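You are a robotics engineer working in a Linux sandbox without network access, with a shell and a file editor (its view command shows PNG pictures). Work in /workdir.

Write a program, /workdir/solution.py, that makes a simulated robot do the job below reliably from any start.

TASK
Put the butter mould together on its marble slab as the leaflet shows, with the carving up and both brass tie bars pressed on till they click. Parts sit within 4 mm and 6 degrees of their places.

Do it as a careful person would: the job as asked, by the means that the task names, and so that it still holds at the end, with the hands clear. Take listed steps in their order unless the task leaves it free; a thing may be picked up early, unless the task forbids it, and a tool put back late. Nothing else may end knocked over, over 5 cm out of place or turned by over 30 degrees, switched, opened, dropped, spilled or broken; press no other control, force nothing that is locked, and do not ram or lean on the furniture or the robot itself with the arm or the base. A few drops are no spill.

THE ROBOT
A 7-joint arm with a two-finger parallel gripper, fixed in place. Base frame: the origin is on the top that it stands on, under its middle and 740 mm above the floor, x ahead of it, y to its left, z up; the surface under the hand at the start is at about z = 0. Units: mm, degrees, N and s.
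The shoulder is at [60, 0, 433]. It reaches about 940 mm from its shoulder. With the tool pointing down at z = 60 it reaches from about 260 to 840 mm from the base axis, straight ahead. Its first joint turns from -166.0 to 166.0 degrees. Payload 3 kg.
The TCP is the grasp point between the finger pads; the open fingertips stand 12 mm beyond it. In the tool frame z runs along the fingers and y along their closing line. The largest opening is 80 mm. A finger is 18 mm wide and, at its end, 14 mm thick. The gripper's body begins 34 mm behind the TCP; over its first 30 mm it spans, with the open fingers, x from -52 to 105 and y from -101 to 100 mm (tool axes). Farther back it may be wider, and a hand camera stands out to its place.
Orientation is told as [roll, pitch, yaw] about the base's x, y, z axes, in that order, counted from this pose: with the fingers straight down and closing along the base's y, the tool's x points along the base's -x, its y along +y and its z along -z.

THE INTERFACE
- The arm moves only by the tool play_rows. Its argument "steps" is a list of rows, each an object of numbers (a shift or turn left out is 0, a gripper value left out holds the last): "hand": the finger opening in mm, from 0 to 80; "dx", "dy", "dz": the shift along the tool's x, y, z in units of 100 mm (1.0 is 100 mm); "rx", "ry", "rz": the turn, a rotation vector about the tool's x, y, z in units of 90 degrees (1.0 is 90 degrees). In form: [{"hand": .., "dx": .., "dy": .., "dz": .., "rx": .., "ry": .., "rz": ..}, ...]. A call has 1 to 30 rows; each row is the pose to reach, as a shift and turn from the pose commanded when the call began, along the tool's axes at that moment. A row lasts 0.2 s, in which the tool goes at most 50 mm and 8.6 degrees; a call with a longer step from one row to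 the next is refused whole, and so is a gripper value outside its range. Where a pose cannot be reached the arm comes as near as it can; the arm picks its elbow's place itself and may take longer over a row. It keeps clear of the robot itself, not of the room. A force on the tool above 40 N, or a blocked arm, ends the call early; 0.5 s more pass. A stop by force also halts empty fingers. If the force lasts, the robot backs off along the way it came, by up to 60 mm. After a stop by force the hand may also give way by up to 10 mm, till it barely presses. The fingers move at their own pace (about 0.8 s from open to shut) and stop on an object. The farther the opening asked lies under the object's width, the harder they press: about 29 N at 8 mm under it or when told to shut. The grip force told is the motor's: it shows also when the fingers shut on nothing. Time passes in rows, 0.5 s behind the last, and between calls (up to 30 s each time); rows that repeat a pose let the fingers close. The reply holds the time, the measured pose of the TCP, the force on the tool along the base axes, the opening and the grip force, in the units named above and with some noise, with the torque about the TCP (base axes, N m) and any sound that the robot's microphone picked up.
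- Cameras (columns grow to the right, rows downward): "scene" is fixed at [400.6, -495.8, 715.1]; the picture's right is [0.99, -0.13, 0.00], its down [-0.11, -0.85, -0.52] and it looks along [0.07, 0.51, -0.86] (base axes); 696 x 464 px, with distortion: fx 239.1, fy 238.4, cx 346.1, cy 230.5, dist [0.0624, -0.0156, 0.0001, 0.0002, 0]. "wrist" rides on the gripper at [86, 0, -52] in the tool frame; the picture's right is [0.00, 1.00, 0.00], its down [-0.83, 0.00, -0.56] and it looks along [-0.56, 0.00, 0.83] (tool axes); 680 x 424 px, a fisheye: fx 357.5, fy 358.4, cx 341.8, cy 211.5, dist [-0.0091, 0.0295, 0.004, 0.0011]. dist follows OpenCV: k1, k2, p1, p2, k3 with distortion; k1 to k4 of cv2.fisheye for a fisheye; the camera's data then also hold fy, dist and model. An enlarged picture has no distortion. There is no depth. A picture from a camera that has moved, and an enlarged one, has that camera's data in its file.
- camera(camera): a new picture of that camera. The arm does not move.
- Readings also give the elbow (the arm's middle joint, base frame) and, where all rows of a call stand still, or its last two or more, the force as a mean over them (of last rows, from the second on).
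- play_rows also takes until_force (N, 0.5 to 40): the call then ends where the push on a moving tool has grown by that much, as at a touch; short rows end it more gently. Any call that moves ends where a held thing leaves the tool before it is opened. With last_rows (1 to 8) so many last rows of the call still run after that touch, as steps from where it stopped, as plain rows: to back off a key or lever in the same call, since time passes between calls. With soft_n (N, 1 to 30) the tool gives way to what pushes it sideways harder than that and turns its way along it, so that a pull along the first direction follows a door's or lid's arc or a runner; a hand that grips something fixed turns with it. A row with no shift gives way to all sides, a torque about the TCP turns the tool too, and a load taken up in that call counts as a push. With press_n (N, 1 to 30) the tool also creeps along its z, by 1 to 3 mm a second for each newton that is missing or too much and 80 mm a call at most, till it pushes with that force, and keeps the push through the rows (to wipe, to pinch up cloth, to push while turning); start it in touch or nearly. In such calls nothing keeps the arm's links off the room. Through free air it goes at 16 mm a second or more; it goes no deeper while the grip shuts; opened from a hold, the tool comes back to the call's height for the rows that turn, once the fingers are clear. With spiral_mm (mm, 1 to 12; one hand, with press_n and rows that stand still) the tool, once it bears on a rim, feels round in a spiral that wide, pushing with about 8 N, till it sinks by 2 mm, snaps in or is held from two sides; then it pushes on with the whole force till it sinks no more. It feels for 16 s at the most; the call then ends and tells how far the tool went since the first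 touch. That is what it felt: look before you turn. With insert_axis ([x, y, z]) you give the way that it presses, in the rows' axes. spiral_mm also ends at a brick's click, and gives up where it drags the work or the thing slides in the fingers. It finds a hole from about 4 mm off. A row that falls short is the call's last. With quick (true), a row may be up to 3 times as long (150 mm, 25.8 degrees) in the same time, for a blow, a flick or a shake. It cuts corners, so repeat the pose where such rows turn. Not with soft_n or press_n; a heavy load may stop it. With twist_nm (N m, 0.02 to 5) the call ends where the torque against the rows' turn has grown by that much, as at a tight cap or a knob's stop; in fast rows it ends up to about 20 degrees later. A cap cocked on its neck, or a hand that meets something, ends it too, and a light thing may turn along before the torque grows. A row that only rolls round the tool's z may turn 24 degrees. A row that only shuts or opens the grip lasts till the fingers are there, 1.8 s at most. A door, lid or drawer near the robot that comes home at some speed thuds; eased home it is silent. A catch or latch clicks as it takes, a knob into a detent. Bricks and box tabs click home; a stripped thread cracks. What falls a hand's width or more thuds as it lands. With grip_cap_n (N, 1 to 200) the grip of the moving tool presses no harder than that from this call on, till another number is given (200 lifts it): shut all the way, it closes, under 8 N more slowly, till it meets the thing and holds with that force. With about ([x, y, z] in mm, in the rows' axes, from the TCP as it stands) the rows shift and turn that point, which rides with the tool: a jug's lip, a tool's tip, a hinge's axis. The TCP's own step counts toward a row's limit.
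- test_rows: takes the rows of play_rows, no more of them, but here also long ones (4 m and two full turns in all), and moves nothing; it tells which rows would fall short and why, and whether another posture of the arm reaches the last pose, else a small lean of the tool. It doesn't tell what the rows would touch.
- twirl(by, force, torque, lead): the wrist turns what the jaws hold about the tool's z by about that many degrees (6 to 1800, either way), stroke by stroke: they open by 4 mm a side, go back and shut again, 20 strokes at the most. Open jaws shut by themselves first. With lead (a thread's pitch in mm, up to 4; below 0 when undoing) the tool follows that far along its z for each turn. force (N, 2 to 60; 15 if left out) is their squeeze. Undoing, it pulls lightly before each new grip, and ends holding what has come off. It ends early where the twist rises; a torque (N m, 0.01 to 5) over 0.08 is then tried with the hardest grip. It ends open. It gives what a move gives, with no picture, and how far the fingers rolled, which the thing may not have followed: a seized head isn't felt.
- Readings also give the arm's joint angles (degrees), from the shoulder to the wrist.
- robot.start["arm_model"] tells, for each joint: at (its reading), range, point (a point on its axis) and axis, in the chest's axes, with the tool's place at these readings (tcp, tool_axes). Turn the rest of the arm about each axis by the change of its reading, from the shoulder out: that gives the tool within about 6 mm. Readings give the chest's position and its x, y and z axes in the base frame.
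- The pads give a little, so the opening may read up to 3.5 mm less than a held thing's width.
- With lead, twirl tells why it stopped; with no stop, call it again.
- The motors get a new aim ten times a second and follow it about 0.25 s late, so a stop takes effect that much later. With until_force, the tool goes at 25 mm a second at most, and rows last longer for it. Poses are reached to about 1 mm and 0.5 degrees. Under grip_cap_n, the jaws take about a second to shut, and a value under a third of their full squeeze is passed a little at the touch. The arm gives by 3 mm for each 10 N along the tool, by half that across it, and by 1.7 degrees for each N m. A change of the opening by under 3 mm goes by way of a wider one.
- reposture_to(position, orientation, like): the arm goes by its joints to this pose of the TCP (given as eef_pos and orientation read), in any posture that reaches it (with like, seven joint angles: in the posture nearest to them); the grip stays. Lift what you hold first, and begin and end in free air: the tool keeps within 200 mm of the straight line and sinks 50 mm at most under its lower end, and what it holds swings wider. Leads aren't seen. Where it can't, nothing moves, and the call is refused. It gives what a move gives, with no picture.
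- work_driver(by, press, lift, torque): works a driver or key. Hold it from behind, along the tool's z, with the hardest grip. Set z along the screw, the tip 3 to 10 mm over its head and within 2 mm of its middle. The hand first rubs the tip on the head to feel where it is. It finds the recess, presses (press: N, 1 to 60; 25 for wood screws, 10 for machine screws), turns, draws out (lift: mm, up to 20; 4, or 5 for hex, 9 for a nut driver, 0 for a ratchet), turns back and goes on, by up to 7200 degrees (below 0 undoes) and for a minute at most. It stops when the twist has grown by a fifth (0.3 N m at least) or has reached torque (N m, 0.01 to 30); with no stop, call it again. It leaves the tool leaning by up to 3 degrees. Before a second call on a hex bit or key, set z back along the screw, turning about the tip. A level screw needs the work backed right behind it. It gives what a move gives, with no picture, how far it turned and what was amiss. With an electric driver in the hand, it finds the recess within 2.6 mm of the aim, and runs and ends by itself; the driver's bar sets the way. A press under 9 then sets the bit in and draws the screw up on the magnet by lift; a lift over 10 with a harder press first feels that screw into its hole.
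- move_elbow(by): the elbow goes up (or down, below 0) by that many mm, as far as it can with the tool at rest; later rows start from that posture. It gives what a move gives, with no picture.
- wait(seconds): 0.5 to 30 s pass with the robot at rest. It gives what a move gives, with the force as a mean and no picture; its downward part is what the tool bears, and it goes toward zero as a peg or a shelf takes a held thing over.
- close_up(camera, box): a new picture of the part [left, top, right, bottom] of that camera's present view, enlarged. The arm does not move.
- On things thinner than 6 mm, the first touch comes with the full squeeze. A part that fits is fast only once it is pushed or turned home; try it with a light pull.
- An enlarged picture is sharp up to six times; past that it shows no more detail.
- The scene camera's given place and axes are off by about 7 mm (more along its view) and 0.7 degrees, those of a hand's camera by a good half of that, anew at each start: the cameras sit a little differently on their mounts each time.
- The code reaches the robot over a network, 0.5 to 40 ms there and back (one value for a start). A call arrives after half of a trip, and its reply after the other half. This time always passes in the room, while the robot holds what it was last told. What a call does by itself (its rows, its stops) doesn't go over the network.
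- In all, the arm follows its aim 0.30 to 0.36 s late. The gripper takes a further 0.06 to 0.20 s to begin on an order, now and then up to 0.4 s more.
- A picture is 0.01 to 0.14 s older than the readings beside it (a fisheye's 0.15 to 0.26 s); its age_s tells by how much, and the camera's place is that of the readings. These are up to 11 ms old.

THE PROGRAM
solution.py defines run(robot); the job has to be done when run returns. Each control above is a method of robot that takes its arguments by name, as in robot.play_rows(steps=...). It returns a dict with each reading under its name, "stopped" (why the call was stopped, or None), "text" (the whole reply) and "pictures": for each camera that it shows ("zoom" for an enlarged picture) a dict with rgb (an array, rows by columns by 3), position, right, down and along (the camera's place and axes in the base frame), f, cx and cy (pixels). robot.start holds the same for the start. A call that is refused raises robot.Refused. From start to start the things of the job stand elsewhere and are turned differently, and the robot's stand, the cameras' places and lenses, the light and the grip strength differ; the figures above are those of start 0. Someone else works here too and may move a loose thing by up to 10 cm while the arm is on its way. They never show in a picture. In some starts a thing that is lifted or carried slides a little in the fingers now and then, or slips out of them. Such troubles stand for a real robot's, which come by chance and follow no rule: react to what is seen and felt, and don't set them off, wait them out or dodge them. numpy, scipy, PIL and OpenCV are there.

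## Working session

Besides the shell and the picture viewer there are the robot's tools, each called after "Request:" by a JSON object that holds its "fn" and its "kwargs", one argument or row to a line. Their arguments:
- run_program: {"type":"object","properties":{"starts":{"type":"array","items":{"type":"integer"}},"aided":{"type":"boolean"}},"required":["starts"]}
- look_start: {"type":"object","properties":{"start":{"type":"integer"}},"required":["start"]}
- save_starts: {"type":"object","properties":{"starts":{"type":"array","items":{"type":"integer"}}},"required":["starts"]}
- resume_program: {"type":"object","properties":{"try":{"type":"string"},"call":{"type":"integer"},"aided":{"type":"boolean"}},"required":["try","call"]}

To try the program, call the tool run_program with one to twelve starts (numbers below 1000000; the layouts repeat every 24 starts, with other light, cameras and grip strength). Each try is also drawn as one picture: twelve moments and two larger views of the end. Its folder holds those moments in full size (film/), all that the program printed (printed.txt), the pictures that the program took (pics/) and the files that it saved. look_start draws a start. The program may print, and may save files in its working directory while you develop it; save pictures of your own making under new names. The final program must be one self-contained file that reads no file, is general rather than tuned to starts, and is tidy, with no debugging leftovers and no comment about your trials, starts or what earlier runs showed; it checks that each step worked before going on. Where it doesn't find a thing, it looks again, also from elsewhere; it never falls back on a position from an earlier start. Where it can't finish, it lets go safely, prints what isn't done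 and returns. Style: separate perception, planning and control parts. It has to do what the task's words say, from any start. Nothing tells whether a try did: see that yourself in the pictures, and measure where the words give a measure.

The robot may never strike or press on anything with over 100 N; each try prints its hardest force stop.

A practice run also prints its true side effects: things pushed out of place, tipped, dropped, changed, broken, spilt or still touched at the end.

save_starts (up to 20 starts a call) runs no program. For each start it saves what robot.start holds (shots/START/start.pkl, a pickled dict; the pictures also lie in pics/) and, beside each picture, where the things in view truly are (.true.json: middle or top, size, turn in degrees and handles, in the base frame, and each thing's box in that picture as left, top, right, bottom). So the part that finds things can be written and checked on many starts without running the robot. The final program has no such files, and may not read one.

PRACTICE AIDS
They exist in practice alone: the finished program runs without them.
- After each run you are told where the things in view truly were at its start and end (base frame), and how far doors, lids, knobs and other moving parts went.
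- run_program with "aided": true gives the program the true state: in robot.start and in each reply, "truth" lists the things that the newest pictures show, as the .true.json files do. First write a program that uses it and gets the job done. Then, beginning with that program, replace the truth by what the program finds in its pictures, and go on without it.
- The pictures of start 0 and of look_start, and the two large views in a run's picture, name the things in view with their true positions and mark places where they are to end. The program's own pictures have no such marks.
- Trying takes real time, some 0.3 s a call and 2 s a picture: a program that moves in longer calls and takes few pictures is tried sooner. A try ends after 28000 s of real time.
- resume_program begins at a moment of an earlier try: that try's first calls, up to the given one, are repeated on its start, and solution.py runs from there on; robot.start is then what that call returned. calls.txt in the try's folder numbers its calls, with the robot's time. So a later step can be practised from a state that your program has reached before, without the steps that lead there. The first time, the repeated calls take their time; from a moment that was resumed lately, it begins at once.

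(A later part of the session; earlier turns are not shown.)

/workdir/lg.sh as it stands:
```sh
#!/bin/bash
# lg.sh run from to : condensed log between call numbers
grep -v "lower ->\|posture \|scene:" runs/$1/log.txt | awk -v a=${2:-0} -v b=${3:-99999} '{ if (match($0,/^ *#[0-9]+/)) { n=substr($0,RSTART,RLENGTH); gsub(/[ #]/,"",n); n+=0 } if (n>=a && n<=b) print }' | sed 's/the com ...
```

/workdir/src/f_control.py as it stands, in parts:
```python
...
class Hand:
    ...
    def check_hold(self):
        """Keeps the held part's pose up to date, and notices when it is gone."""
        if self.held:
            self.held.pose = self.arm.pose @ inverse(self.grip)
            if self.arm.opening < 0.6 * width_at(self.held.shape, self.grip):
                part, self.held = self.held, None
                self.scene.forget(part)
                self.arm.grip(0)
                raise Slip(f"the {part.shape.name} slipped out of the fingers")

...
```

Request:
{"fn": "run_program", "kwargs": {
  "starts": [14,15,16,17,18,20,21,22,23,10],
  "aided": true
}}

```text
start 14: the program ran to its end; ended at 1962 s after 788 calls; force stops 0; side effects: none; picture: runs/023_start14/film.png
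truly, at the start (base frame, mm): marble slab middle [416.0, -126.0, 43.0], turned -76.0 degrees; carved plate middle [196.0, -47.0, 8.0], turned 179.0 degrees; grooved side board middle [755.0, -196.0, 32.0], turned 97.0 degrees; dark end board middle [656.0, -209.0, 32.0], turned -173.0 degrees; grooved side board middle [851.0, -155.0, 26.0], turned 93.0 degrees; dark end board middle [612.0, -215.0, 32.0], turned -173.0 degrees; butter press middle [146.0, -241.0, 37.0], turned -139.0 degrees; brass tie bar middle [275.0, -285.0, 8.0], turned 80.0 degrees; brass tie bar middle [31.0, -247.0, 8.0], turned -7.0 degrees; butter mould leaflet middle [387.0, -443.0, 133.0], turned 175.0 degrees; board stand middle [684.0, -205.0, 9.0], turned -173.0 degrees
truly, at the end (base frame, mm): marble slab middle [416.0, -126.0, 43.0], turned -76.0 degrees; carved plate middle [417.0, -126.0, 32.0], turned -76.0 degrees; grooved side board middle [379.0, -135.0, 50.0], turned -76.0 degrees; dark end board middle [432.0, -184.0, 50.0], turned 105.0 degrees; grooved side board middle [454.0, -116.0, 50.0], turned 104.0 degrees; dark end board middle [403.0, -68.0, 50.0], turned 105.0 degrees; butter press middle [146.0, -241.0, 37.0], turned -139.0 degrees; brass tie bar middle [275.0, -285.0, 8.0], turned 80.0 degrees; brass tie bar middle [367.0, -189.0, 32.0], turned 18.0 degrees; butter mould leaflet middle [387.0, -443.0, 133.0], turned 175.0 degrees; board stand middle [688.0, -205.0, 9.0], turned -174.0 degrees
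Not done: 2 tie bar not in place; 1 butter press not in place; the last check
END calls 788 t 1961.7 cpu 587

start 15: the program ran to its end; ended at 1793 s after 842 calls; force stops 0; side effects: none; picture: runs/023_start15/film.png
truly, at the start (base frame, mm): marble slab middle [576.0, 201.0, 43.0], turned -134.0 degrees; carved plate middle [363.0, 175.0, 8.0], turned -129.0 degrees; grooved side board middle [471.0, 387.0, 26.0], turned 1.0 degrees; dark end board middle [803.0, 294.0, 32.0], turned -132.0 degrees; grooved side board middle [684.0, 462.0, 26.0], turned 89.0 degrees; dark end board middle [774.0, 261.0, 32.0], turned -132.0 degrees; butter press middle [528.0, -118.0, 37.0], turned 130.0 degrees; brass tie bar middle [431.0, 20.0, 8.0], turned 131.0 degrees; brass tie bar middle [282.0, -45.0, 8.0], turned -100.0 degrees; board stand middle [822.0, 314.0, 9.0], turned -132.0 degrees; butter mould leaflet middle [804.0, 10.0, 133.0], turned -140.0 degrees
truly, at the end (base frame, mm): marble slab middle [576.0, 202.0, 43.0], turned -134.0 degrees; carved plate middle [577.0, 201.0, 32.0], turned -134.0 degrees; grooved side board middle [605.0, 174.0, 50.0], turned 46.0 degrees; dark end board middle [619.0, 244.0, 50.0], turned -135.0 degrees; grooved side board middle [548.0, 229.0, 50.0], turned 46.0 degrees; dark end board middle [536.0, 159.0, 50.0], turned -134.0 degrees; butter press middle [528.0, -118.0, 37.0], turned 130.0 degrees; brass tie bar middle [524.0, 148.0, 84.0], turned -134.0 degrees; brass tie bar middle [520.0, 385.0, 8.0], turned -119.0 degrees; butter mould leaflet middle [804.0, 10.0, 133.0], turned -140.0 degrees; board stand middle [823.0, 315.0, 9.0], turned -132.0 degrees
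Not done: 1 tie bar not in place; 1 butter press not in place; the last check
END calls 842 t 1793.5 cpu 138

start 16: the program ran to its end; ended at 1015 s after 561 calls; force stops 0; side effects: none; picture: runs/023_start16/film.png
truly, at the start (base frame, mm): marble slab middle [412.0, 293.0, 43.0], turned -41.0 degrees; carved plate middle [385.0, 27.0, 8.0], turned -162.0 degrees; grooved side board middle [715.0, 417.0, 32.0], turned 131.0 degrees; dark end board middle [640.0, 351.0, 32.0], turned -139.0 degrees; grooved side board middle [676.0, 382.0, 32.0], turned 131.0 degrees; dark end board middle [607.0, 322.0, 32.0], turned -139.0 degrees; butter press middle [332.0, -149.0, 37.0], turned -30.0 degrees; brass tie bar middle [195.0, -51.0, 8.0], turned 112.0 degrees; brass tie bar middle [273.0, 85.0, 8.0], turned 142.0 degrees; butter mould leaflet middle [704.0, 29.0, 133.0], turned -142.0 degrees; board stand middle [661.0, 369.0, 9.0], turned -139.0 degrees
truly, at the end (base frame, mm): marble slab middle [412.0, 293.0, 43.0], turned -41.0 degrees; carved plate middle [413.0, 293.0, 32.0], turned -41.0 degrees; grooved side board middle [438.0, 322.0, 50.0], turned 139.0 degrees; dark end board middle [367.0, 331.0, 50.0], turned 138.0 degrees; grooved side board middle [387.0, 263.0, 50.0], turned -41.0 degrees; dark end board middle [457.0, 252.0, 50.0], turned 138.0 degrees; butter press middle [412.0, 292.0, 77.0], turned -41.0 degrees; brass tie bar middle [469.0, 243.0, 84.0], turned 139.0 degrees; brass tie bar middle [356.0, 342.0, 84.0], turned 138.0 degrees; board stand middle [663.0, 371.0, 9.0], turned -139.0 degrees; butter mould leaflet middle [704.0, 29.0, 133.0], turned -142.0 degrees
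The butter mould is put together.
END calls 561 t 1014.9 cpu 123

start 17: the program ran to its end; ended at 859 s after 439 calls; force stops 0; side effects: none; picture: runs/023_start17/film.png
truly, at the start (base frame, mm): marble slab middle [314.0, 356.0, 43.0], turned 88.0 degrees; carved plate middle [249.0, 164.0, 8.0], turned -102.0 degrees; grooved side board middle [123.0, 740.0, 26.0], turned 168.0 degrees; dark end board middle [308.0, 585.0, 32.0], turned -94.0 degrees; grooved side board middle [154.0, 522.0, 26.0], turned -100.0 degrees; dark end board middle [305.0, 541.0, 32.0], turned -94.0 degrees; butter press middle [480.0, 90.0, 37.0], turned -59.0 degrees; brass tie bar middle [328.0, 168.0, 8.0], turned -174.0 degrees; brass tie bar middle [264.0, -94.0, 8.0], turned 87.0 degrees; board stand middle [310.0, 613.0, 9.0], turned -94.0 degrees; butter mould leaflet middle [516.0, 447.0, 133.0], turned -87.0 degrees
truly, at the end (base frame, mm): marble slab middle [314.0, 356.0, 43.0], turned 88.0 degrees; carved plate middle [314.0, 355.0, 32.0], turned -92.0 degrees; grooved side board middle [83.0, 646.0, 85.0], turned 30.0 degrees; dark end board middle [306.0, 573.0, 36.0], turned -94.0 degrees; grooved side board middle [274.0, 357.0, 50.0], turned -92.0 degrees; dark end board middle [305.0, 541.0, 32.0], turned -94.0 degrees; butter press middle [480.0, 90.0, 37.0], turned -59.0 degrees; brass tie bar middle [328.0, 168.0, 8.0], turned -174.0 degrees; brass tie bar middle [264.0, -94.0, 8.0], turned 87.0 degrees; butter mould leaflet middle [516.0, 447.0, 133.0], turned -87.0 degrees; board stand middle [310.0, 612.0, 9.0], turned -94.0 degrees
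Not done: 1 side board not in place; 2 end board not in place; 2 tie bar not in place; 1 butter press not in place; the last check
END calls 439 t 859.0 cpu 148

start 18: the program ran to its end; ended at 1083 s after 610 calls; force stops 0; side effects: none; picture: runs/023_start18/film.png
truly, at the start (base frame, mm): marble slab middle [522.0, -239.0, 43.0], turned 91.0 degrees; carved plate middle [197.0, -220.0, 8.0], turned 176.0 degrees; grooved side board middle [833.0, -322.0, 32.0], turned 98.0 degrees; dark end board middle [734.0, -336.0, 32.0], turned -172.0 degrees; grooved side board middle [781.0, -329.0, 32.0], turned 98.0 degrees; dark end board middle [690.0, -342.0, 32.0], turned -172.0 degrees; butter press middle [267.0, -363.0, 37.0], turned -82.0 degrees; brass tie bar middle [180.0, -368.0, 8.0], turned 175.0 degrees; brass tie bar middle [9.0, -276.0, 8.0], turned 100.0 degrees
truly, at the end (base frame, mm): marble slab middle [522.0, -238.0, 43.0], turned 91.0 degrees; grooved side board middle [561.0, -238.0, 50.0], turned 91.0 degrees; dark end board middle [520.0, -178.0, 50.0], turned 92.0 degrees; grooved side board middle [482.0, -239.0, 50.0], turned 91.0 degrees; dark end board middle [522.0, -298.0, 50.0], turned 91.0 degrees; butter press middle [521.0, -238.0, 77.0], turned -89.0 degrees; brass tie bar middle [523.0, -313.0, 84.0], turned -89.0 degrees; brass tie bar middle [521.0, -163.0, 84.0], turned 90.0 degrees; butter mould leaflet middle [519.0, -547.0, 133.0], turned -180.0 degrees; board stand middle [761.0, -332.0, 9.0], turned -172.0 degrees
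The butter mould is put together.
END calls 610 t 1083.0 cpu 138

start 20: the program ran to its end; ended at 1177 s after 553 calls; force stops 1, the hardest at 42 N; side effects: none; picture: runs/023_start20/film.png
truly, at the start (base frame, mm): marble slab middle [310.0, 43.0, 43.0], turned 135.0 degrees; carved plate middle [206.0, -138.0, 8.0], turned -97.0 degrees; grooved side board middle [448.0, 297.0, 32.0], turned 171.0 degrees; dark end board middle [432.0, 198.0, 32.0], turned -99.0 degrees; grooved side board middle [740.0, 228.0, 26.0], turned -6.0 degrees; dark end board middle [425.0, 155.0, 32.0], turned -99.0 degrees; butter press middle [83.0, -416.0, 37.0], turned -108.0 degrees; brass tie bar middle [241.0, -339.0, 8.0], turned -113.0 degrees; brass tie bar middle [100.0, -218.0, 8.0], turned -152.0 degrees; butter mould leaflet middle [502.0, -219.0, 133.0], turned -125.0 degrees; board stand middle [437.0, 226.0, 9.0], turned -99.0 degrees
truly, at the end (base frame, mm): marble slab middle [310.0, 43.0, 43.0], turned 135.0 degrees; carved plate middle [307.0, 39.0, 37.0], turned 133.0 degrees; grooved side board middle [448.0, 297.0, 32.0], turned 171.0 degrees; dark end board middle [432.0, 198.0, 32.0], turned -99.0 degrees; grooved side board middle [740.0, 228.0, 26.0], turned -6.0 degrees; dark end board middle [425.0, 155.0, 32.0], turned -99.0 degrees; butter press middle [83.0, -416.0, 37.0], turned -108.0 degrees; brass tie bar middle [241.0, -339.0, 8.0], turned -113.0 degrees; brass tie bar middle [100.0, -218.0, 8.0], turned -152.0 degrees; board stand middle [437.0, 226.0, 9.0], turned -99.0 degrees; butter mould leaflet middle [502.0, -219.0, 133.0], turned -125.0 degrees
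Not done: 1 carved plate not in place; 2 side board not in place; 2 end board not in place; 2 tie bar not in place; 1 butter press not in place; the last check
END calls 553 t 1176.9 cpu 196

start 21: the program ran to its end; ended at 1448 s after 511 calls; force stops 0; side effects: none; picture: runs/023_start21/film.png
truly, at the start (base frame, mm): marble slab middle [202.0, 417.0, 43.0], turned -165.0 degrees; carved plate middle [222.0, 241.0, 8.0], turned -102.0 degrees; grooved side board middle [238.0, 819.0, 32.0], turned -160.0 degrees; dark end board middle [272.0, 725.0, 32.0], turned -70.0 degrees; grooved side board middle [269.0, 601.0, 26.0], turned 167.0 degrees; dark end board middle [287.0, 684.0, 32.0], turned -70.0 degrees; butter press middle [327.0, 225.0, 37.0], turned 89.0 degrees; brass tie bar middle [182.0, 116.0, 8.0], turned 117.0 degrees; brass tie bar middle [298.0, -23.0, 8.0], turned 52.0 degrees; butter mould leaflet middle [509.0, 446.0, 133.0], turned -94.0 degrees
truly, at the end (base frame, mm): marble slab middle [202.0, 417.0, 43.0], turned -165.0 degrees; carved plate middle [203.0, 417.0, 32.0], turned 15.0 degrees; grooved side board middle [216.0, 843.0, 22.0], turned -166.0 degrees; dark end board middle [273.0, 725.0, 32.0], turned -70.0 degrees; grooved side board middle [212.0, 380.0, 50.0], turned 15.0 degrees; dark end board middle [288.0, 683.0, 32.0], turned -70.0 degrees; butter press middle [327.0, 225.0, 37.0], turned 89.0 degrees; brass tie bar middle [182.0, 116.0, 8.0], turned 117.0 degrees; brass tie bar middle [298.0, -23.0, 8.0], turned 52.0 degrees; butter mould leaflet middle [509.0, 446.0, 133.0], turned -94.0 degrees; board stand middle [263.0, 751.0, 9.0], turned -70.0 degrees
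Not done: 1 side board not in place; 2 end board not in place; 2 tie bar not in place; 1 butter press not in place; the last check
END calls 511 t 1448.3 cpu 1025

start 22: the program ran to its end; ended at 1014 s after 578 calls; force stops 1, the hardest at 40 N; side effects: none; picture: runs/023_start22/film.png
truly, at the start (base frame, mm): marble slab middle [461.0, 103.0, 43.0], turned -134.0 degrees; carved plate middle [265.0, -26.0, 8.0], turned -134.0 degrees; grooved side board middle [814.0, 360.0, 26.0], turned 73.0 degrees; dark end board middle [628.0, 214.0, 32.0], turned -136.0 degrees; grooved side board middle [663.0, 247.0, 32.0], turned 134.0 degrees; dark end board middle [597.0, 183.0, 32.0], turned -136.0 degrees; butter press middle [328.0, -118.0, 37.0], turned -130.0 degrees; brass tie bar middle [199.0, -181.0, 8.0], turned 167.0 degrees; brass tie bar middle [177.0, -264.0, 8.0], turned -142.0 degrees; butter mould leaflet middle [624.0, -153.0, 133.0], turned -149.0 degrees
truly, at the end (base frame, mm): marble slab middle [461.0, 104.0, 43.0], turned -134.0 degrees; grooved side board middle [433.0, 131.0, 50.0], turned -133.0 degrees; dark end board middle [420.0, 61.0, 50.0], turned -134.0 degrees; grooved side board middle [489.0, 77.0, 50.0], turned 47.0 degrees; dark end board middle [503.0, 148.0, 50.0], turned -134.0 degrees; butter press middle [462.0, 103.0, 77.0], turned 47.0 degrees; brass tie bar middle [410.0, 49.0, 84.0], turned -133.0 degrees; brass tie bar middle [513.0, 158.0, 84.0], turned 47.0 degrees; butter mould leaflet middle [624.0, -153.0, 133.0], turned -149.0 degrees; board stand middle [649.0, 234.0, 9.0], turned -136.0 degrees
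The butter mould is put together.
END calls 578 t 1013.8 cpu 130

start 23: the program ran to its end; ended at 1665 s after 950 calls; force stops 0; side effects: none; picture: runs/023_start23/film.png
truly, at the start (base frame, mm): marble slab middle [240.0, 477.0, 43.0], turned -97.0 degrees; carved plate middle [126.0, 278.0, 8.0], turned -80.0 degrees; grooved side board middle [361.0, 606.0, 26.0], turned 91.0 degrees; dark end board middle [230.0, 715.0, 32.0], turned -103.0 degrees; grooved side board middle [241.0, 762.0, 32.0], turned 167.0 degrees; dark end board middle [220.0, 672.0, 32.0], turned -103.0 degrees; butter press middle [317.0, 261.0, 37.0], turned -94.0 degrees; brass tie bar middle [357.0, 96.0, 8.0], turned -2.0 degrees; brass tie bar middle [271.0, 25.0, 8.0], turned 87.0 degrees
truly, at the end (base frame, mm): marble slab middle [240.0, 477.0, 43.0], turned -97.0 degrees; grooved side board middle [279.0, 472.0, 50.0], turned 83.0 degrees; dark end board middle [234.0, 417.0, 50.0], turned -97.0 degrees; grooved side board middle [201.0, 482.0, 50.0], turned -97.0 degrees; dark end board middle [249.0, 536.0, 50.0], turned -98.0 degrees; butter press middle [240.0, 477.0, 77.0], turned -97.0 degrees; brass tie bar middle [231.0, 402.0, 84.0], turned 83.0 degrees; brass tie bar middle [233.0, 543.0, 84.0], turned -96.0 degrees; butter mould leaflet middle [526.0, 423.0, 133.0], turned -81.0 degrees
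No end board was found so far.
No end board was found so far.
No end board was found so far.
No end board was found so far.
No end board was found so far.
No end board was found so far.
No end board was found so far.
No end board was found so far.
ABORT too many calls
END calls 951 t 1665.0 cpu 190

start 10: the program ran to its end; ended at 1940 s after 721 calls; force stops 0; side effects: none; picture: runs/023_start10/film.png
truly, at the start (base frame, mm): marble slab middle [224.0, 322.0, 43.0], turned -170.0 degrees; carved plate middle [195.0, 87.0, 8.0], turned -72.0 degrees; grooved side board middle [373.0, 370.0, 26.0], turned -90.0 degrees; dark end board middle [263.0, 502.0, 32.0], turned -85.0 degrees; grooved side board middle [221.0, 702.0, 26.0], turned 157.0 degrees; dark end board middle [267.0, 458.0, 32.0], turned -85.0 degrees; butter press middle [362.0, 158.0, 37.0], turned -86.0 degrees; brass tie bar middle [324.0, 15.0, 8.0], turned 75.0 degrees; brass tie bar middle [269.0, -121.0, 8.0], turned -46.0 degrees; board stand middle [260.0, 530.0, 9.0], turned -85.0 degrees; butter mould leaflet middle [556.0, 192.0, 133.0], turned -88.0 degrees
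truly, at the end (base frame, mm): marble slab middle [224.0, 322.0, 43.0], turned -170.0 degrees; carved plate middle [224.0, 321.0, 32.0], turned 11.0 degrees; grooved side board middle [355.0, 369.0, 20.0], turned -79.0 degrees; dark end board middle [263.0, 502.0, 32.0], turned -85.0 degrees; grooved side board middle [231.0, 283.0, 50.0], turned -169.0 degrees; dark end board middle [267.0, 458.0, 32.0], turned -85.0 degrees; butter press middle [413.0, -130.0, 37.0], turned -180.0 degrees; brass tie bar middle [364.0, -24.0, 8.0], turned -111.0 degrees; brass tie bar middle [269.0, -121.0, 8.0], turned -46.0 degrees; board stand middle [260.0, 530.0, 9.0], turned -85.0 degrees; butter mould leaflet middle [556.0, 192.0, 133.0], turned -88.0 degrees
Not done: 1 side board not in place; 2 end board not in place; 2 tie bar not in place; 1 butter press not in place; the last check
END calls 721 t 1940.1 cpu 776
```

```bash
cd /workdir; for r in $(ls runs | grep ^023); do echo "== $r"; ./lg.sh $r | grep "Trying\|press_home\|slide(\|No \|blocked\|above 40\|While\|find_mould\|-> None\|FORCED" | sed 's/Trying again: the//; s/ out of the fingers//; s/FORCED DROP.*/F/' | cut -c1-70 | uniq -c | sed 's/^ *1 //; s/^ *//' | tr '\n' ';' | cut -c1-700; echo; done
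```

```text
== 023_start10
F;tie bar slipped;#132 t280 slide(Slide(carved plate at [194.5 86.7] by [100. 0.]));F;side board slipped;F;side board slipped;14  side board cannot be reached;

== 023_start14
carved plate slipped;F;2  side board slipped;end board is no longer at its place;F;tie bar slipped;14  tie bar cannot be reached;

== 023_start15
F;side board slipped;side board is no longer at its place;F;end board slipped;F;tie bar slipped;12  tie bar did not go in;

== 023_start16
F;side board slipped;side board is no longer at its place;F;end board slipped;#539 t963 press_home(side board);

== 023_start17
carved plate slipped;#98 t176 press_home(carved plate);side board slipped;F;2  side board slipped;25  hand was held up on its way;

== 023_start18
F;side board slipped;side board is no longer at its place;F;side board slipped;F;end board slipped;F;end board slipped;

== 023_start20
F;carved plate slipped;2  carved plate is no longer at its place;carved plate slipped;#316 t642 press_home(carved plate);carved plate does not sit in its place;#384 t787 press_home(carved plate);carved plate does not sit in its place;hand was held up on its way;#452 t957 press_home(carved plate);carved plate does not sit in its place;#518 t1100 press_home(carved plate);carved plate does not sit in its place;

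== 023_start21
F;side board slipped;F;side board slipped;14  side board cannot be reached;

== 023_start22
#84 t138 find_mould();F;carved plate slipped;F;tie bar slipped;hand was held up on its way;#417 t694 slide(Slide(tie bar at [ 331.7 -194.2] by [ 5.2 -29.5]));hand was held up on its way;#425 t711 slide(Slide(tie bar at [ 332.3 -194.5] by [ 5.2 -29.5]));hand was held up on its way;#437 t737 slide(Slide(tie bar at [ 332.1 -194.1] by [ 5.2 -29.5]));hand was held up on its way;#447 t761 slide(Slide(tie bar at [ 332.1 -194.4] by [ 5.2 -29.5]));

== 023_start23
F;side board slipped;#354 t590 press_home(tie bar);F;butter press slipped;#435 t727 press_home(end board);end board does not sit in its place;2  fallen end board -> None true ([249.0, 536.0, 50.0], 0, [24.0, 76.0]);fallen end board -> None true ([234.0, 417.0, 50.0], 0, [24.0, 76.0]);No end board was found so far.;fallen end board -> None true ([249.0, 536.0, 50.0], 0, [24.0, 76.0]);fallen end board -> None true ([234.0, 417.0, 50.0], 0, [24.0, 76.0]);No end board was found so far.;fallen end board -> None true ([249.0, 536.0, 50.0], 0, [24.0, 76.0]);fallen end board -> None true ([234.0, 417.0, 50.0], 0, [24.0, 76.0]);No end board was found so far.;fallen end board -> None true ([249.0, 536
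```

```bash
cd /workdir && ls && wc -l src/*.py && cat build.sh && cat src/a_geometry.py src/b_models.py
```

```text
build.sh
cal.pkl
colstat.py
dbg.py
dev.py
dev_col.py
dev_det.py
dev_dims.py
dev_dims2.py
dev_fall.py
dev_fit0.py
dev_fit1.py
dev_looks.py
dev_maps.py
dev_maps2.py
dev_plan.py
dev_press.py
dev_press2.py
dev_probe.py
dev_reach.py
dev_right.py
dev_route.py
dev_touch.py
dev_truth.py
dev_why.py
drop.py
e1.py
ed.py
explore_survey.py
kin0.py
lg.sh
lib0.py
mont.py
phys1.py
pics
probe1.py
probe2.py
runs
shots
showsurvey.py
solution.py
src
src_v1
src_v2
start0
summ.py
t1.py
t2.py
t3.py
t4.py
t5.py
t6.py
t7.py
t8.py
t9.py
tr.sh
v
   164 src/a_geometry.py
   193 src/b_models.py
   315 src/c_vision.py
   192 src/ca_fallen.py
   446 src/d_scene.py
   576 src/e_planning.py
   306 src/f_control.py
   295 src/g_job.py
  2487 total
#!/bin/bash
# build.sh [extra dev files]
cd /workdir; LC_ALL=C; export LC_ALL
cat $(ls src/*.py | sort) "$@" > solution.py && (cd /tmp && python3 -c "import sys; sys.path.insert(0,'/workdir'); import solution") && wc -l solution.py
"""Assembles the butter mould on its marble slab, in the order of the leaflet.

The file has five parts: geometry and part models, perception, planning, control, and the job itself.
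Lengths are in mm, angles in degrees, forces in N.  A pose is a 4x4 matrix in the base frame.
"""
import copy
import itertools
from contextlib import contextmanager
from dataclasses import dataclass, field, replace

import cv2
import numpy as np
from scipy import fft, ndimage
from scipy.spatial.transform import Rotation

# ======================================================================================
# Geometry
# ======================================================================================

TOOL_DOWN = np.diag([-1.0, 1.0, -1.0, 1.0])
UP = np.array([0.0, 0.0, 1.0])


def shift(x=0.0, y=0.0, z=0.0):
    pose = np.eye(4)
    pose[:3, 3] = x, y, z
    return pose


def turn(x=0.0, y=0.0, z=0.0):
    """The pose turned by a rotation vector."""
    pose = np.eye(4)
    pose[:3, :3] = cv2.Rodrigues(np.radians([x, y, z], dtype=float))[0]
    return pose


def flat_pose(x, y, z, yaw):
    return shift(x, y, z) @ turn(z=yaw)


def nudge(twist):
    """The pose for three shifts and a rotation vector."""
    return shift(*twist[:3]) @ turn(*twist[3:])


def inverse(pose):
    back = np.eye(4)
    back[:3, :3] = pose[:3, :3].T
    back[:3, 3] = -pose[:3, :3].T @ pose[:3, 3]
    return back


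def nudged(pose, twist, pivot):
    """A pose shifted along and turned about the axes `pivot`, which are given in its own frame."""
    return pose @ pivot @ nudge(twist) @ inverse(pivot)


def transform(pose, points):
    return np.asarray(points, float) @ pose[:3, :3].T + pose[:3, 3]


def rotation_vector(pose):
    return Rotation.from_matrix(pose[:3, :3]).as_rotvec(degrees=True)


def yaw_of(pose):
    return np.degrees(np.arctan2(pose[1, 0], pose[0, 0]))


def lean_of(tool):
    """The angle between the fingers and the way down."""
    return np.degrees(np.arccos(np.clip(-tool[2, 2], -1, 1)))


def wrap(angle, period=360.0):
    return (angle + period / 2) % period - period / 2


def gap(first, second):
    """Distance and angle between two poses."""
    step = inverse(first) @ second
    return np.linalg.norm(step[:3, 3]), np.linalg.norm(rotation_vector(step))


def is_near(first, second, distance, angle):
    apart, turned = gap(first, second)
    return apart < distance and turned < angle


def blend(first, second, share):
    step = inverse(first) @ second
    return first @ shift(*(share * step[:3, 3])) @ turn(*(share * rotation_vector(step)))


def unit(vectors):
    vectors = np.asarray(vectors, float)
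    return vectors / np.maximum(np.linalg.norm(vectors, axis=-1, keepdims=True), 1e-9)


@dataclass
class Box:
    """A block with its middle at the origin of `pose`."""
    pose: np.ndarray
    half: np.ndarray

    @staticmethod
    def spanning(xs, ys, zs):
        low, high = np.array([sorted(xs), sorted(ys), sorted(zs)], float).T
        return Box(shift(*(low + high) / 2), (high - low) / 2)

    def moved(self, pose):
        return Box(pose @ self.pose, self.half)

    def corners(self):
        return transform(self.pose, np.array(list(itertools.product((-1, 1), repeat=3))) * self.half)

    def distance(self, points):
        """Signed distance of the points from the surface."""
        beyond = np.abs(transform(inverse(self.pose), points)) - self.half
        return np.linalg.norm(np.maximum(beyond, 0), axis=-1) + np.minimum(beyond.max(axis=-1), 0)

    def entry(self, eye, points, margin=0.0):
        """At what share of its length each line from `eye` through a point enters the block, grown by `margin`."""
        back = inverse(self.pose)
        origin = transform(back, eye)
        ray = transform(back, points) - origin
        ray[np.abs(ray) < 1e-9] = 1e-9
        first, second = (-self.half - margin - origin) / ray, (self.half + margin - origin) / ray
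        enter = np.maximum.reduce(np.moveaxis(np.minimum(first, second), -1, 0).copy())
        leave = np.minimum.reduce(np.moveaxis(np.maximum(first, second), -1, 0).copy())
        return np.where((enter < leave) & (leave > 0), enter, np.inf)

    def hides(self, eye, points, margin):
        return self.entry(eye, points, margin) < 1


def moved(blocks, pose):
    return [block.moved(pose) for block in blocks]


def corners_of(blocks):
    return np.concatenate([block.corners() for block in blocks])


def lowest(blocks):
    return min(block.pose[2, 3] - np.abs(block.pose[2, :3]) @ block.half for block in blocks)


def separation(first, second):
    """A lower bound on the distance between two lists of blocks; negative where they overlap."""
    if not first or not second:
        return np.inf
    poses = [np.array([block.pose for block in blocks]) for blocks in (first, second)]
    halves = [np.array([block.half for block in blocks]) for blocks in (first, second)]
    own, other = np.broadcast_arrays(poses[0][:, None, :3, :3].swapaxes(-1, -2),
                                     poses[1][None, :, :3, :3].swapaxes(-1, -2))
    crossed = np.cross(own[:, :, :, None], other[:, :, None]).reshape(len(first), len(second), 9, 3)
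    axes = np.concatenate([own, other, crossed], axis=2)
    length = np.linalg.norm(axes, axis=-1)
    offset = poses[1][None, :, None, :3, 3] - poses[0][:, None, None, :3, 3]
    apart = np.abs((axes * offset).sum(axis=-1))
    apart -= (np.abs(axes @ own.swapaxes(-1, -2)) * halves[0][:, None, None]).sum(axis=-1)
    apart -= (np.abs(axes @ other.swapaxes(-1, -2)) * halves[1][None, :, None]).sum(axis=-1)
    return np.where(length > 1e-3, apart / np.maximum(length, 1e-3), -np.inf).max(axis=-1).min()


# ======================================================================================
# Models.  A part's frame has its origin in the middle of its underside, x along its length.
# ======================================================================================

SLAB_TOP = 24.0
PLATE_HEIGHT = 16.0
BOARD_HEIGHT = 52.0
STAND_FLOOR = 6.0
POST_X, POST_Y, POST_TOP = 75.0, 39.0, 85.0
GROOVE_X = 60.0
KNOB_HEIGHT, KNOB_RADIUS = 62.0, 16.8
EDGE_SPACING = 2.0


@dataclass(eq=False)
class Shape:
    """A thing's size, colour and solid blocks, and the lines that pictures are matched against.

    Each entry of `edges` is a point, the edge's direction and the normals of its two faces.
    Each entry of `rods` is a point on the axis of an upright round rod, and the rod's radius.
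    """
    name: str
    size: tuple
    material: str
    blocks: list
    rounding: float = 0.3
    edges: np.ndarray = field(default_factory=lambda: np.zeros((0, 4, 3)))
    rods: np.ndarray = field(default_factory=lambda: np.zeros((0, 4)))
    knob: tuple = None                              # the height, radius and half height of an ellipsoid on the z axis
    members: list = field(default_factory=list)     # other shapes that are fixed to it, each with its pose
    reversible: bool = False                        # whether it is the same upside down

    def middle(self):
        return shift(z=self.size[2] / 2)

    def turned(self, pose, heading):
        """The pose after a turn about the shape's own middle."""
        return pose @ self.middle() @ heading @ inverse(self.middle())

    def righted(self, pose):
        return self.turned(pose, turn(y=180)) if self.reversible and pose[2, 2] < 0 else pose

    def resting(self, heading):
        """The pose, with this heading, at which it touches the table and has its middle over the origin."""
        pose = heading @ inverse(self.middle())
        return shift(z=-lowest(moved(self.blocks, pose))) @ pose

    def add_edge(self, start, end, face, other_face):
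        start, end = np.array(start, float), np.array(end, float)
        count = max(1, int(np.linalg.norm(end - start) / EDGE_SPACING))
        points = start + np.outer((np.arange(count) + 0.5) / count, end - start)
        self.edges = np.r_[self.edges, [[point, unit(end - start), face, other_face] for point in points]]

    def add_prism(self, outline, low, high):
        """The edges of an upright prism over a counter-clockwise outline."""
        corners = np.array([(x, y, 0.0) for x, y in outline])
        normals = np.cross(unit(np.roll(corners, -1, axis=0) - corners), UP)
        for i, corner in enumerate(corners):
            following = corners[(i + 1) % len(corners)]
            inset = unit(following - corner) * 0.5
            self.add_edge(corner + inset + high * UP, following - inset + high * UP, UP, normals[i])
            self.add_edge(corner + inset + low * UP, following - inset + low * UP, -UP, normals[i])
            if np.cross(normals[i - 1], normals[i])[2] > 0:
                self.add_edge(corner + (low + 1) * UP, corner + (high - 1) * UP, normals[i - 1], normals[i])

    def add_drawing(self, outline, height):
        """Lines on a level face."""
        corners = np.array([(x, y, height) for x, y in outline], float)
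        for corner, following in zip(corners, np.roll(corners, -1, axis=0)):
            self.add_edge(corner, following, UP, UP)

    def add_rod(self, x, y, radius, low, high):
        self.rods = np.r_[self.rods, [(x, y, z, radius) for z in np.arange(low, high, EDGE_SPACING)]]


def rectangle(length, width):
    return [(x * length / 2, y * width / 2) for x, y in ((-1, -1), (1, -1), (1, 1), (-1, 1))]


def block_shape(name, length, width, height, material, outline=None, **options):
    block = Box.spanning((-length / 2, length / 2), (-width / 2, width / 2), (0, height))
    shape = Shape(name, (length, width, height), material, [block], **options)
    shape.add_prism(outline or rectangle(length, width), 0, height)
    return shape


def slab_shape():
    shape = block_shape("marble slab", 220, 140, SLAB_TOP, "marble", rounding=1.5)
    for x, y in rectangle(2 * POST_X, 2 * POST_Y):
        shape.blocks.append(Box.spanning((x - 3, x + 3), (y - 3, y + 3), (SLAB_TOP, POST_TOP)))
        shape.add_rod(x, y, 3.0, POST_TOP - 40, POST_TOP - 4)
    return shape


def plate_shape():
    """A carved line runs round the top."""
    shape = block_shape("carved plate", 108, 58, PLATE_HEIGHT, "wood")
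    shape.add_drawing(rectangle(99.8, 49.4), PLATE_HEIGHT)
    shape.add_drawing(rectangle(97.0, 46.6), PLATE_HEIGHT)
    return shape


def side_board_shape():
    """The grooves are in the +y face; the holes for the posts are countersunk."""
    inner, outer = GROOVE_X - 5.8, GROOVE_X + 5.8
    half = [(85, -9), (85, 9), (outer, 9), (outer, 4), (inner, 4), (inner, 9)]
    outline = half + [(-x, y) for x, y in half[::-1]]
    shape = block_shape("side board", 170, 18, BOARD_HEIGHT, "wood", outline, reversible=True)
    lands = ((-85, -outer), (-inner, inner), (outer, 85))
    shape.blocks = [Box.spanning(xs, ys, (0, BOARD_HEIGHT))
                    for xs, ys in [((-85, 85), (-9, 4))] + [(land, (-9, 9)) for land in lands]]
    angles = np.radians(np.arange(0, 360, 30))
    for x in (-POST_X, POST_X):
        shape.add_drawing(zip(x + 4.9 * np.cos(angles), 4.9 * np.sin(angles)), BOARD_HEIGHT)
    return shape


def press_shape():
    shape = block_shape("butter press", 108, 57.4, 11.8, "wood", rounding=0.8)
    shape.blocks += [Box.spanning((-r, r), (-r, r), zs) for r, zs in ((9, (10, 50)), (15, (50, 74)))]
    shape.knob = (KNOB_HEIGHT, KNOB_RADIUS, 13.0)
    return shape


def stand_shape():
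    """A floor with rows of ribs, between which the boards stand."""
    shape = Shape("board stand", (190, 90, 18), "any wood", [Box.spanning((-95, 95), (-45, 45), (0, 18))])
    shape.add_prism(rectangle(190, 90), 0, STAND_FLOOR)
    for x, y in itertools.product((-85, -59, -33, -7, 19, 37, 63, 81), (-27.5, 27.5)):
        shape.add_prism(np.add(rectangle(6, 35), (x, y)), STAND_FLOOR, 18)
    return shape


SLAB = slab_shape()
PLATE = plate_shape()
SIDE = side_board_shape()
END = block_shape("end board", 68, 10, BOARD_HEIGHT, "dark wood", reversible=True)
BAR = block_shape("tie bar", 96, 16, 16, "brass")
PRESS = press_shape()
STAND = stand_shape()

# The turns that leave a part's outline as it is, and the dark marks that tell its faces apart: the normal of
# their face, their two places, places that are bare, and how far round each place the shade is taken.
LOOKALIKES = {SIDE: [turn(), turn(z=180)], END: [turn()], PRESS: [turn()], PLATE: [turn(), turn(x=180)],
              BAR: [turn(x=roll) for roll in (0, 90, 180, 270)]}
MARKS = {PLATE: (UP, [(x, 0, PLATE_HEIGHT) for x in (-33, 33)],
                 [(x, y, PLATE_HEIGHT) for y in (-14, 14) for x in (-33, 33)], 2.5),
         BAR: (-UP, [(x, 0, 0) for x in (-POST_Y, POST_Y)], [(x, 0, 0) for x in (-28, 28)], 1.2)}

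# A part that has fallen over is brought upright again, if need be by way of standing on its end.
UPRIGHT, ON_END, LYING = range(3)
HEADINGS = (turn(), turn(y=180), turn(y=90), turn(y=-90), turn(x=90), turn(x=-90))


def attitude(shape, pose):
    if shape.righted(pose)[2, 2] > 0.75:
        return UPRIGHT
    return ON_END if abs(pose[2, 0]) > 0.75 and shape is not PRESS else LYING


def rests(shape):
    """The ways in which a part can be set on the table, the most upright first."""
    return sorted(map(shape.resting, HEADINGS[:1] if shape.knob else HEADINGS), key=lambda pose: attitude(shape, pose))


RESTS = {shape: rests(shape) for shape in LOOKALIKES}


# The leaflet's frame has its origin in the middle of its foot line; it leans back toward +y, where the wall is.
LEAFLET = Shape("leaflet", (420, 190, 265), "paper",
                [Box.spanning((-210, 210), (0, 100), (0, 306)).moved(turn(x=-30)),
                 Box.spanning((-210, 210), (130, 200), (0, 265)),
                 Box.spanning((-1500, 1500), (212, 600), (0, 360))])

# The hand is given in the tool frame, the robot's foot in the base frame.
FINGERTIP = 12.0
WIDEST = 80.0
CAMERA = shift(86, 0, -52) @ turn(y=-34.1) @ turn(z=90)
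HAND_BODY = [Box.spanning((-24, 24), (-101, 101), (-60, -34)), Box.spanning((-32, 32), (-101, 101), (-100, -60)),
             Box.spanning((-52, -30), (-18, 18), (-102, -56)), Box.spanning((72, 106), (-14, 14), (-80, -42)),
             Box.spanning((30, 90), (-10, 10), (-102, -66)), Box.spanning((-46, 46), (-104, 104), (-150, -100))]
ROBOT_FOOT = [Box.spanning((-215, 146), (-130, 215), (75, 100)), Box.spanning((-100, 100), (-100, 100), (0, 75)),
              Box.spanning((-100, 148), (-95, 95), (100, 400))]
OVER_SLAB = Box.spanning((-105, 105), (-65, 65), (SLAB_TOP, 200))
TABLE = Box.spanning((-2000, 2000), (-2000, 2000), (-100, 0))


def finger_blocks(opening):
    layers = ((14, FINGERTIP, -12), (20, -12, -22), (26, -22, -34))
    return [Box.spanning((-9, 9), (side * opening / 2, side * (opening / 2 + thickness)), (low, high))
            for side in (-1, 1) for thickness, low, high in layers]
```

```bash
cd /workdir && cat src/g_job.py
```

```text
# ======================================================================================
# The job
# ======================================================================================


class Job:
    PATIENCE = 30       # moves that may be made without getting a further part in

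    def __init__(self, robot):
        self.scene = Scene()
        self.planner = Planner(Kinematics(robot.start), self.scene)
        self.hand = Hand(robot, self.scene, self.planner)
        self.arm = self.hand.arm
        self.surveys = self.searches = 0
        self.keep_clear = None      # the place of a part whose neighbour is being put aside
        self.stuck = False          # whether a part in the mould has withstood pressing

    @contextmanager
    def heading_for(self, pose):
        """If the steps toward a pose of the tool fail, another way will be planned the next time."""
        try:
            yield
        except Trouble as trouble:
            if not isinstance(trouble, Slip):
                self.planner.shunned.append(pose)
            raise

    # ---- finding things

    def survey(self):
        """Views of the whole table, from other places each time."""
        poses = list(self.planner.survey_poses((0, 9, -9, 18, -18)[self.surveys % 5]))
        self.surveys += 1
        if gap(self.arm.pose, poses[0])[0] > gap(self.arm.pose, poses[3])[0]:
            poses = poses[3::-1] + poses[:3:-1]
        return [self.hand.look_from(pose) for pose in poses if self.hand.clearance().way_out(pose)]

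    def views_round(self, target, distance, swerves, pitches=itertools.repeat(10)):
        views = [self.hand.look_at(target, distance, swerve, pitch) for swerve, pitch in zip(swerves, pitches)]
        return [view for view in views if view is not None]

    def explore(self):
        """Finds the things, and learns the camera's errors on the slab."""
        if self.arm.pose[2, 3] < 380:
            self.hand.move(shift(z=400 - self.arm.pose[2, 3]) @ self.arm.pose, 40)
        views = self.survey()
        self.hand.lens.learn_table(views)
        self.scene.find_room(views)
        if not self.scene.find_slab(views):
            raise Trouble("the slab was not found")
        self.calibrate()
        self.scene.find_stand(views)
        if self.scene.stand:
            views += self.views_round(self.scene.stand.middle() + 20 * UP, 300, (-60, 60))
            self.scene.find_stand(views)
        self.scene.find_parts(views)
        self.scene.leads = [(shape, None) for shape in Scene.KIT for _ in range(self.scene.missing(shape))]
        self.scene.explored = True

    def calibrate(self):
        slab, views = self.scene.slab, []
        for distance, swerve, pitch in ((330, -90, 15), (400, 0, 30), (230, 0, 10), (330, 90, 15)):
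            view = self.hand.look_at(slab.middle(), distance, swerve, pitch)
            if view is not None:
                views.append(self.hand.look_closely(view, corners_of(slab.blocks())))
        fit = calibrate_mount(slab.pose, views) if views else Fit(slab.pose)
        if fit.support < Scene.SUPPORT:
            self.hand.lens.mount, self.scene.slab = np.zeros(6), None
            raise Trouble("the slab was not where it seemed to be")
        self.scene.set_slab(fit.pose)

    def search(self, shape, place):
        """Looks for a missing part: first round the place where it was last known, then all over the table."""
        if self.scene.missing(shape) and (place is None or not self.search_near(shape, place)):
            places = self.scene.strays(shape, self.survey())
            places += [thing.middle() for thing in (self.scene.stand, self.scene.slab) if thing is not None]
            if not any(self.search_near(shape, place) for place in places):
                print(f"No {shape.name} was found so far.")

    def search_near(self, shape, place):
        """Looks round a place, from other sides each time; tells whether the part was found."""
        swerves = np.array([-100, 0, 100]) + (0, 25, -25)[self.searches % 3]
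        self.searches += 1
        views = self.views_round(place, 320, swerves, (0, -15, 0))
        if views and self.scene.stand:
            self.scene.follow_stand(views)
        part = self.scene.find_fallen(shape, place, views) if views else None
        if part is None:
            return False
        if np.linalg.norm((part.middle() - place)[:2]) > 70 or part.attitude() != UPRIGHT or shape in MARKS:
            heading = yaw_of(part.pose) - self.planner.kinematics.bearing(part.middle())
            closer = self.views_round(part.middle(), 220, sorted(wrap(heading + np.array([-90, 90]))), (20, 20))
            self.scene.parts.remove(part)
            part = self.scene.find_fallen(shape, part.middle(), views + closer)
            if part is None:
                return False
            if shape in MARKS:
                self.scene.orient(part, views + closer)
        seat = self.planner.seat_under(part)
        self.scene.review(part, views)
        if seat is not None and shape is self.scene.next_shape() and not self.stuck:
            self.scene.build_in(part, seat)
            self.press_home(part)
        return True

    def find_mould(self):
        """Looks for the slab when it is not where it was."""
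        views = self.views_round(self.scene.slab.middle(), 380, (-70, 0, 70))
        if not (self.scene.locate_mould(views) or self.scene.find_slab(views) or self.scene.find_slab(self.survey())):
            raise Trouble("the slab was not found again")

    def sight(self, part, pose):
        """Goes to a pose near a part and looks; tells whether the part was about as expected."""
        before = part.pose
        if not self.scene.locate(part, [self.hand.look_from(pose)], 8):
            self.scene.forget(part)
            raise Trouble(f"the {part.shape.name} is no longer at its place")
        return is_near(before, part.pose, 15, 12)

    # ---- taking a part

    def fetch(self, shape):
        """Makes one move toward holding a part of this shape; what has fallen is seen to first."""
        parts = self.scene.loose(shape)
        parts = (list(filter(self.scene.on_slab, self.scene.loose()))
                 or [part for part in parts if part.attitude() != UPRIGHT] or parts)
        move = min(filter(None, map(self.planner.grasp_to_advance, parts)), key=lambda grasp: grasp.awkwardness, default=None)
        move, self.keep_clear = move or first(map(self.planner.way_to_take, parts)), None
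        for part in parts:
            if move is None:
                move, self.keep_clear = self.planner.blocker(part), part.middle()
        if move is None:
            self.planner.shunned.clear()
            self.scene.forget(parts[0])
            raise Trouble(f"the {parts[0].shape.name} cannot be reached")
        (self.take if isinstance(move, Grasp) else self.slide)(move)

    def take(self, grasp):
        self.hand.set_opening(grasp.opening())
        with self.heading_for(grasp.pick()):
            if self.sight(grasp.part, grasp.hover()) and self.planner.can_pick(grasp, margin=0.5):
                self.hand.take(grasp)
                self.stuck = False

    def slide(self, slide):
        self.hand.set_opening(0)
        with self.heading_for(slide.part.pose @ slide.touch):
            if self.sight(slide.part, slide.hover()):
                self.hand.slide(slide)

    def put_aside(self):
        """Sets the held part on the table, as upright as its grip allows."""
        hand, part = self.hand, self.hand.held
        place = self.planner.parking(part, hand.grip, self.keep_clear)
        if place is None:
            self.planner.shunned.clear()
            raise Trouble(f"there is no room to put the {part.shape.name} down")
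        with self.heading_for(place @ hand.grip):
            grip = hand.grip
            hand.travel(shift(z=HOVER) @ place @ grip)
            hand.look_at_held()
            if is_near(grip, hand.grip, 12, 8) and self.planner.can_put_down(part, hand.grip, place):
                hand.put_down(place)

    # ---- building a part in

    def line_up(self, seat):
        """Brings the held part just over the entry of its seat; tells whether its grip still allows that."""
        hand, part = self.hand, self.hand.held
        entry = HANDLING[part.shape].entry

        def gate():
            return shift(z=entry + GATE) @ self.scene.slab.pose @ seat

        for height in (30, 0, 0, 0):
            target = shift(z=height) @ gate() @ hand.grip
            if height and not hand.clearance().way_out(target):
                target = hand.clearance().way_out(gate() @ hand.grip)[-1]
            hand.travel(target)
            if not height:
                hand.settle(target, 0.5)
            if not self.scene.locate_mould([hand.look_at_held()]):
                self.find_mould()
                return False
            if not self.planner.can_set(part, hand.grip, self.scene.slab.pose @ seat, entry):
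                return False
            if is_near(part.pose, gate(), 1.5, 1.0):
                break
        hand.settle(gate() @ hand.grip, 0.4)
        return True

    def insert(self, seat):
        """Lowers the held part from the gate into its seat, and lets go of it."""
        hand, part = self.hand, self.hand.held
        entry, target = HANDLING[part.shape].entry, self.scene.slab.pose @ seat @ hand.grip
        gate, clicks = self.arm.pose, self.arm.clicks
        if hand.lower(shift(z=entry) @ target, 4, 0.9, 4) > -3 and self.arm.stopped:
            hand.feel_in()
        if hand.lower(target, 4, 1.5, 8) > 5:
            hand.feel_in()
            if hand.lower(target, 4, 1.5, 8) > 6:
                hand.move(gate, 4)
                raise Trouble(f"the {part.shape.name} did not go in")
        if part.shape is BAR:
            hand.lower(target, 12, 1.2, 22)
        height = (self.arm.pose - target)[2, 3]
        hand.let_go()
        self.scene.build_in(part, seat)
        part.fast = self.arm.clicks > clicks
        hand.rise(max(entry + GATE, 30))
        if abs(height) > 2 or not self.scene.is_home(part, [hand.look()]):
            self.press_home(part)

    def press_home(self, part):
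        """Presses on a part in the mould, and feels whether it then stands at its proper height."""
        clicks = self.arm.clicks
        for x in HANDLING[part.shape].pressing:
            touch = first(self.planner.touches(part, [(x, 0)]))
            if touch is not None and abs(self.hand.press_on(part.pose @ touch, 22)) > 3:
                self.stuck = True
                self.scene.forget(part)
                raise Trouble(f"the {part.shape.name} does not sit in its place")
        part.fast |= self.arm.clicks > clicks

    def install(self, shape):
        """Makes one move toward having a further part of this shape in the mould."""
        part = self.hand.held
        if part is None:
            return self.fetch(shape) if self.scene.loose(shape) else self.search(shape, None)
        seat = self.planner.seat_for(part, self.hand.grip) if part.shape is shape and self.keep_clear is None else None
        if seat is None:
            return self.put_aside()
        with self.heading_for(self.scene.slab.pose @ seat @ self.hand.grip):
            lined_up = self.line_up(seat)
        if lined_up:
            self.insert(seat)

    def inspect(self):
        """Looks the finished mould over from two sides, and presses on what seems to stand proud."""
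        views = self.views_round(self.scene.slab.middle() + 50 * UP, 240, (-50, 50), (0, 0))
        for part in self.scene.built():
            if not self.scene.is_home(part, views):
                self.press_home(part)

    # ---- the whole

    def assemble(self):
        """Tells whether the mould is finished."""
        moves = most = 0
        while moves < self.PATIENCE:
            moves += 1
            if len(self.scene.built()) > most:
                moves, most = 0, len(self.scene.built())
                self.planner.shunned.clear()
            try:
                if not self.scene.explored:
                    self.explore()
                elif self.scene.leads and self.hand.held is None:
                    self.search(*self.scene.leads[0])
                    del self.scene.leads[0]
                elif self.scene.next_shape() is not None:
                    self.install(self.scene.next_shape())
                else:
                    self.inspect()
                    return True
            except Trouble as trouble:
                print(f"Trying again: {trouble}")
        return False

    def withdraw(self):
        """Puts down what is still in the hand, and moves the hand clear of the things."""
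        for _ in range(4):
            try:
                if self.hand.held is not None:
                    self.put_aside()
                if self.hand.held is None:
                    return self.scene.slab and self.hand.look_at(self.scene.slab.middle(), 330)
            except Trouble as trouble:
                print(f"While withdrawing: {trouble}")

    def report(self, inspected):
        undone = [f"{count - len(self.scene.built(shape))} {shape.name} not in place"
                  for shape, count in Scene.KIT.items() if len(self.scene.built(shape)) < count]
        undone += ["no click heard from a tie bar" for bar in self.scene.built(BAR) if not bar.fast]
        undone += [] if inspected else ["the last check"]
        print("Not done: " + "; ".join(undone) if undone else "The butter mould is put together.")


def run(robot):
    job = Job(robot)
    inspected = job.assemble()
    job.withdraw()
    job.report(inspected)
```

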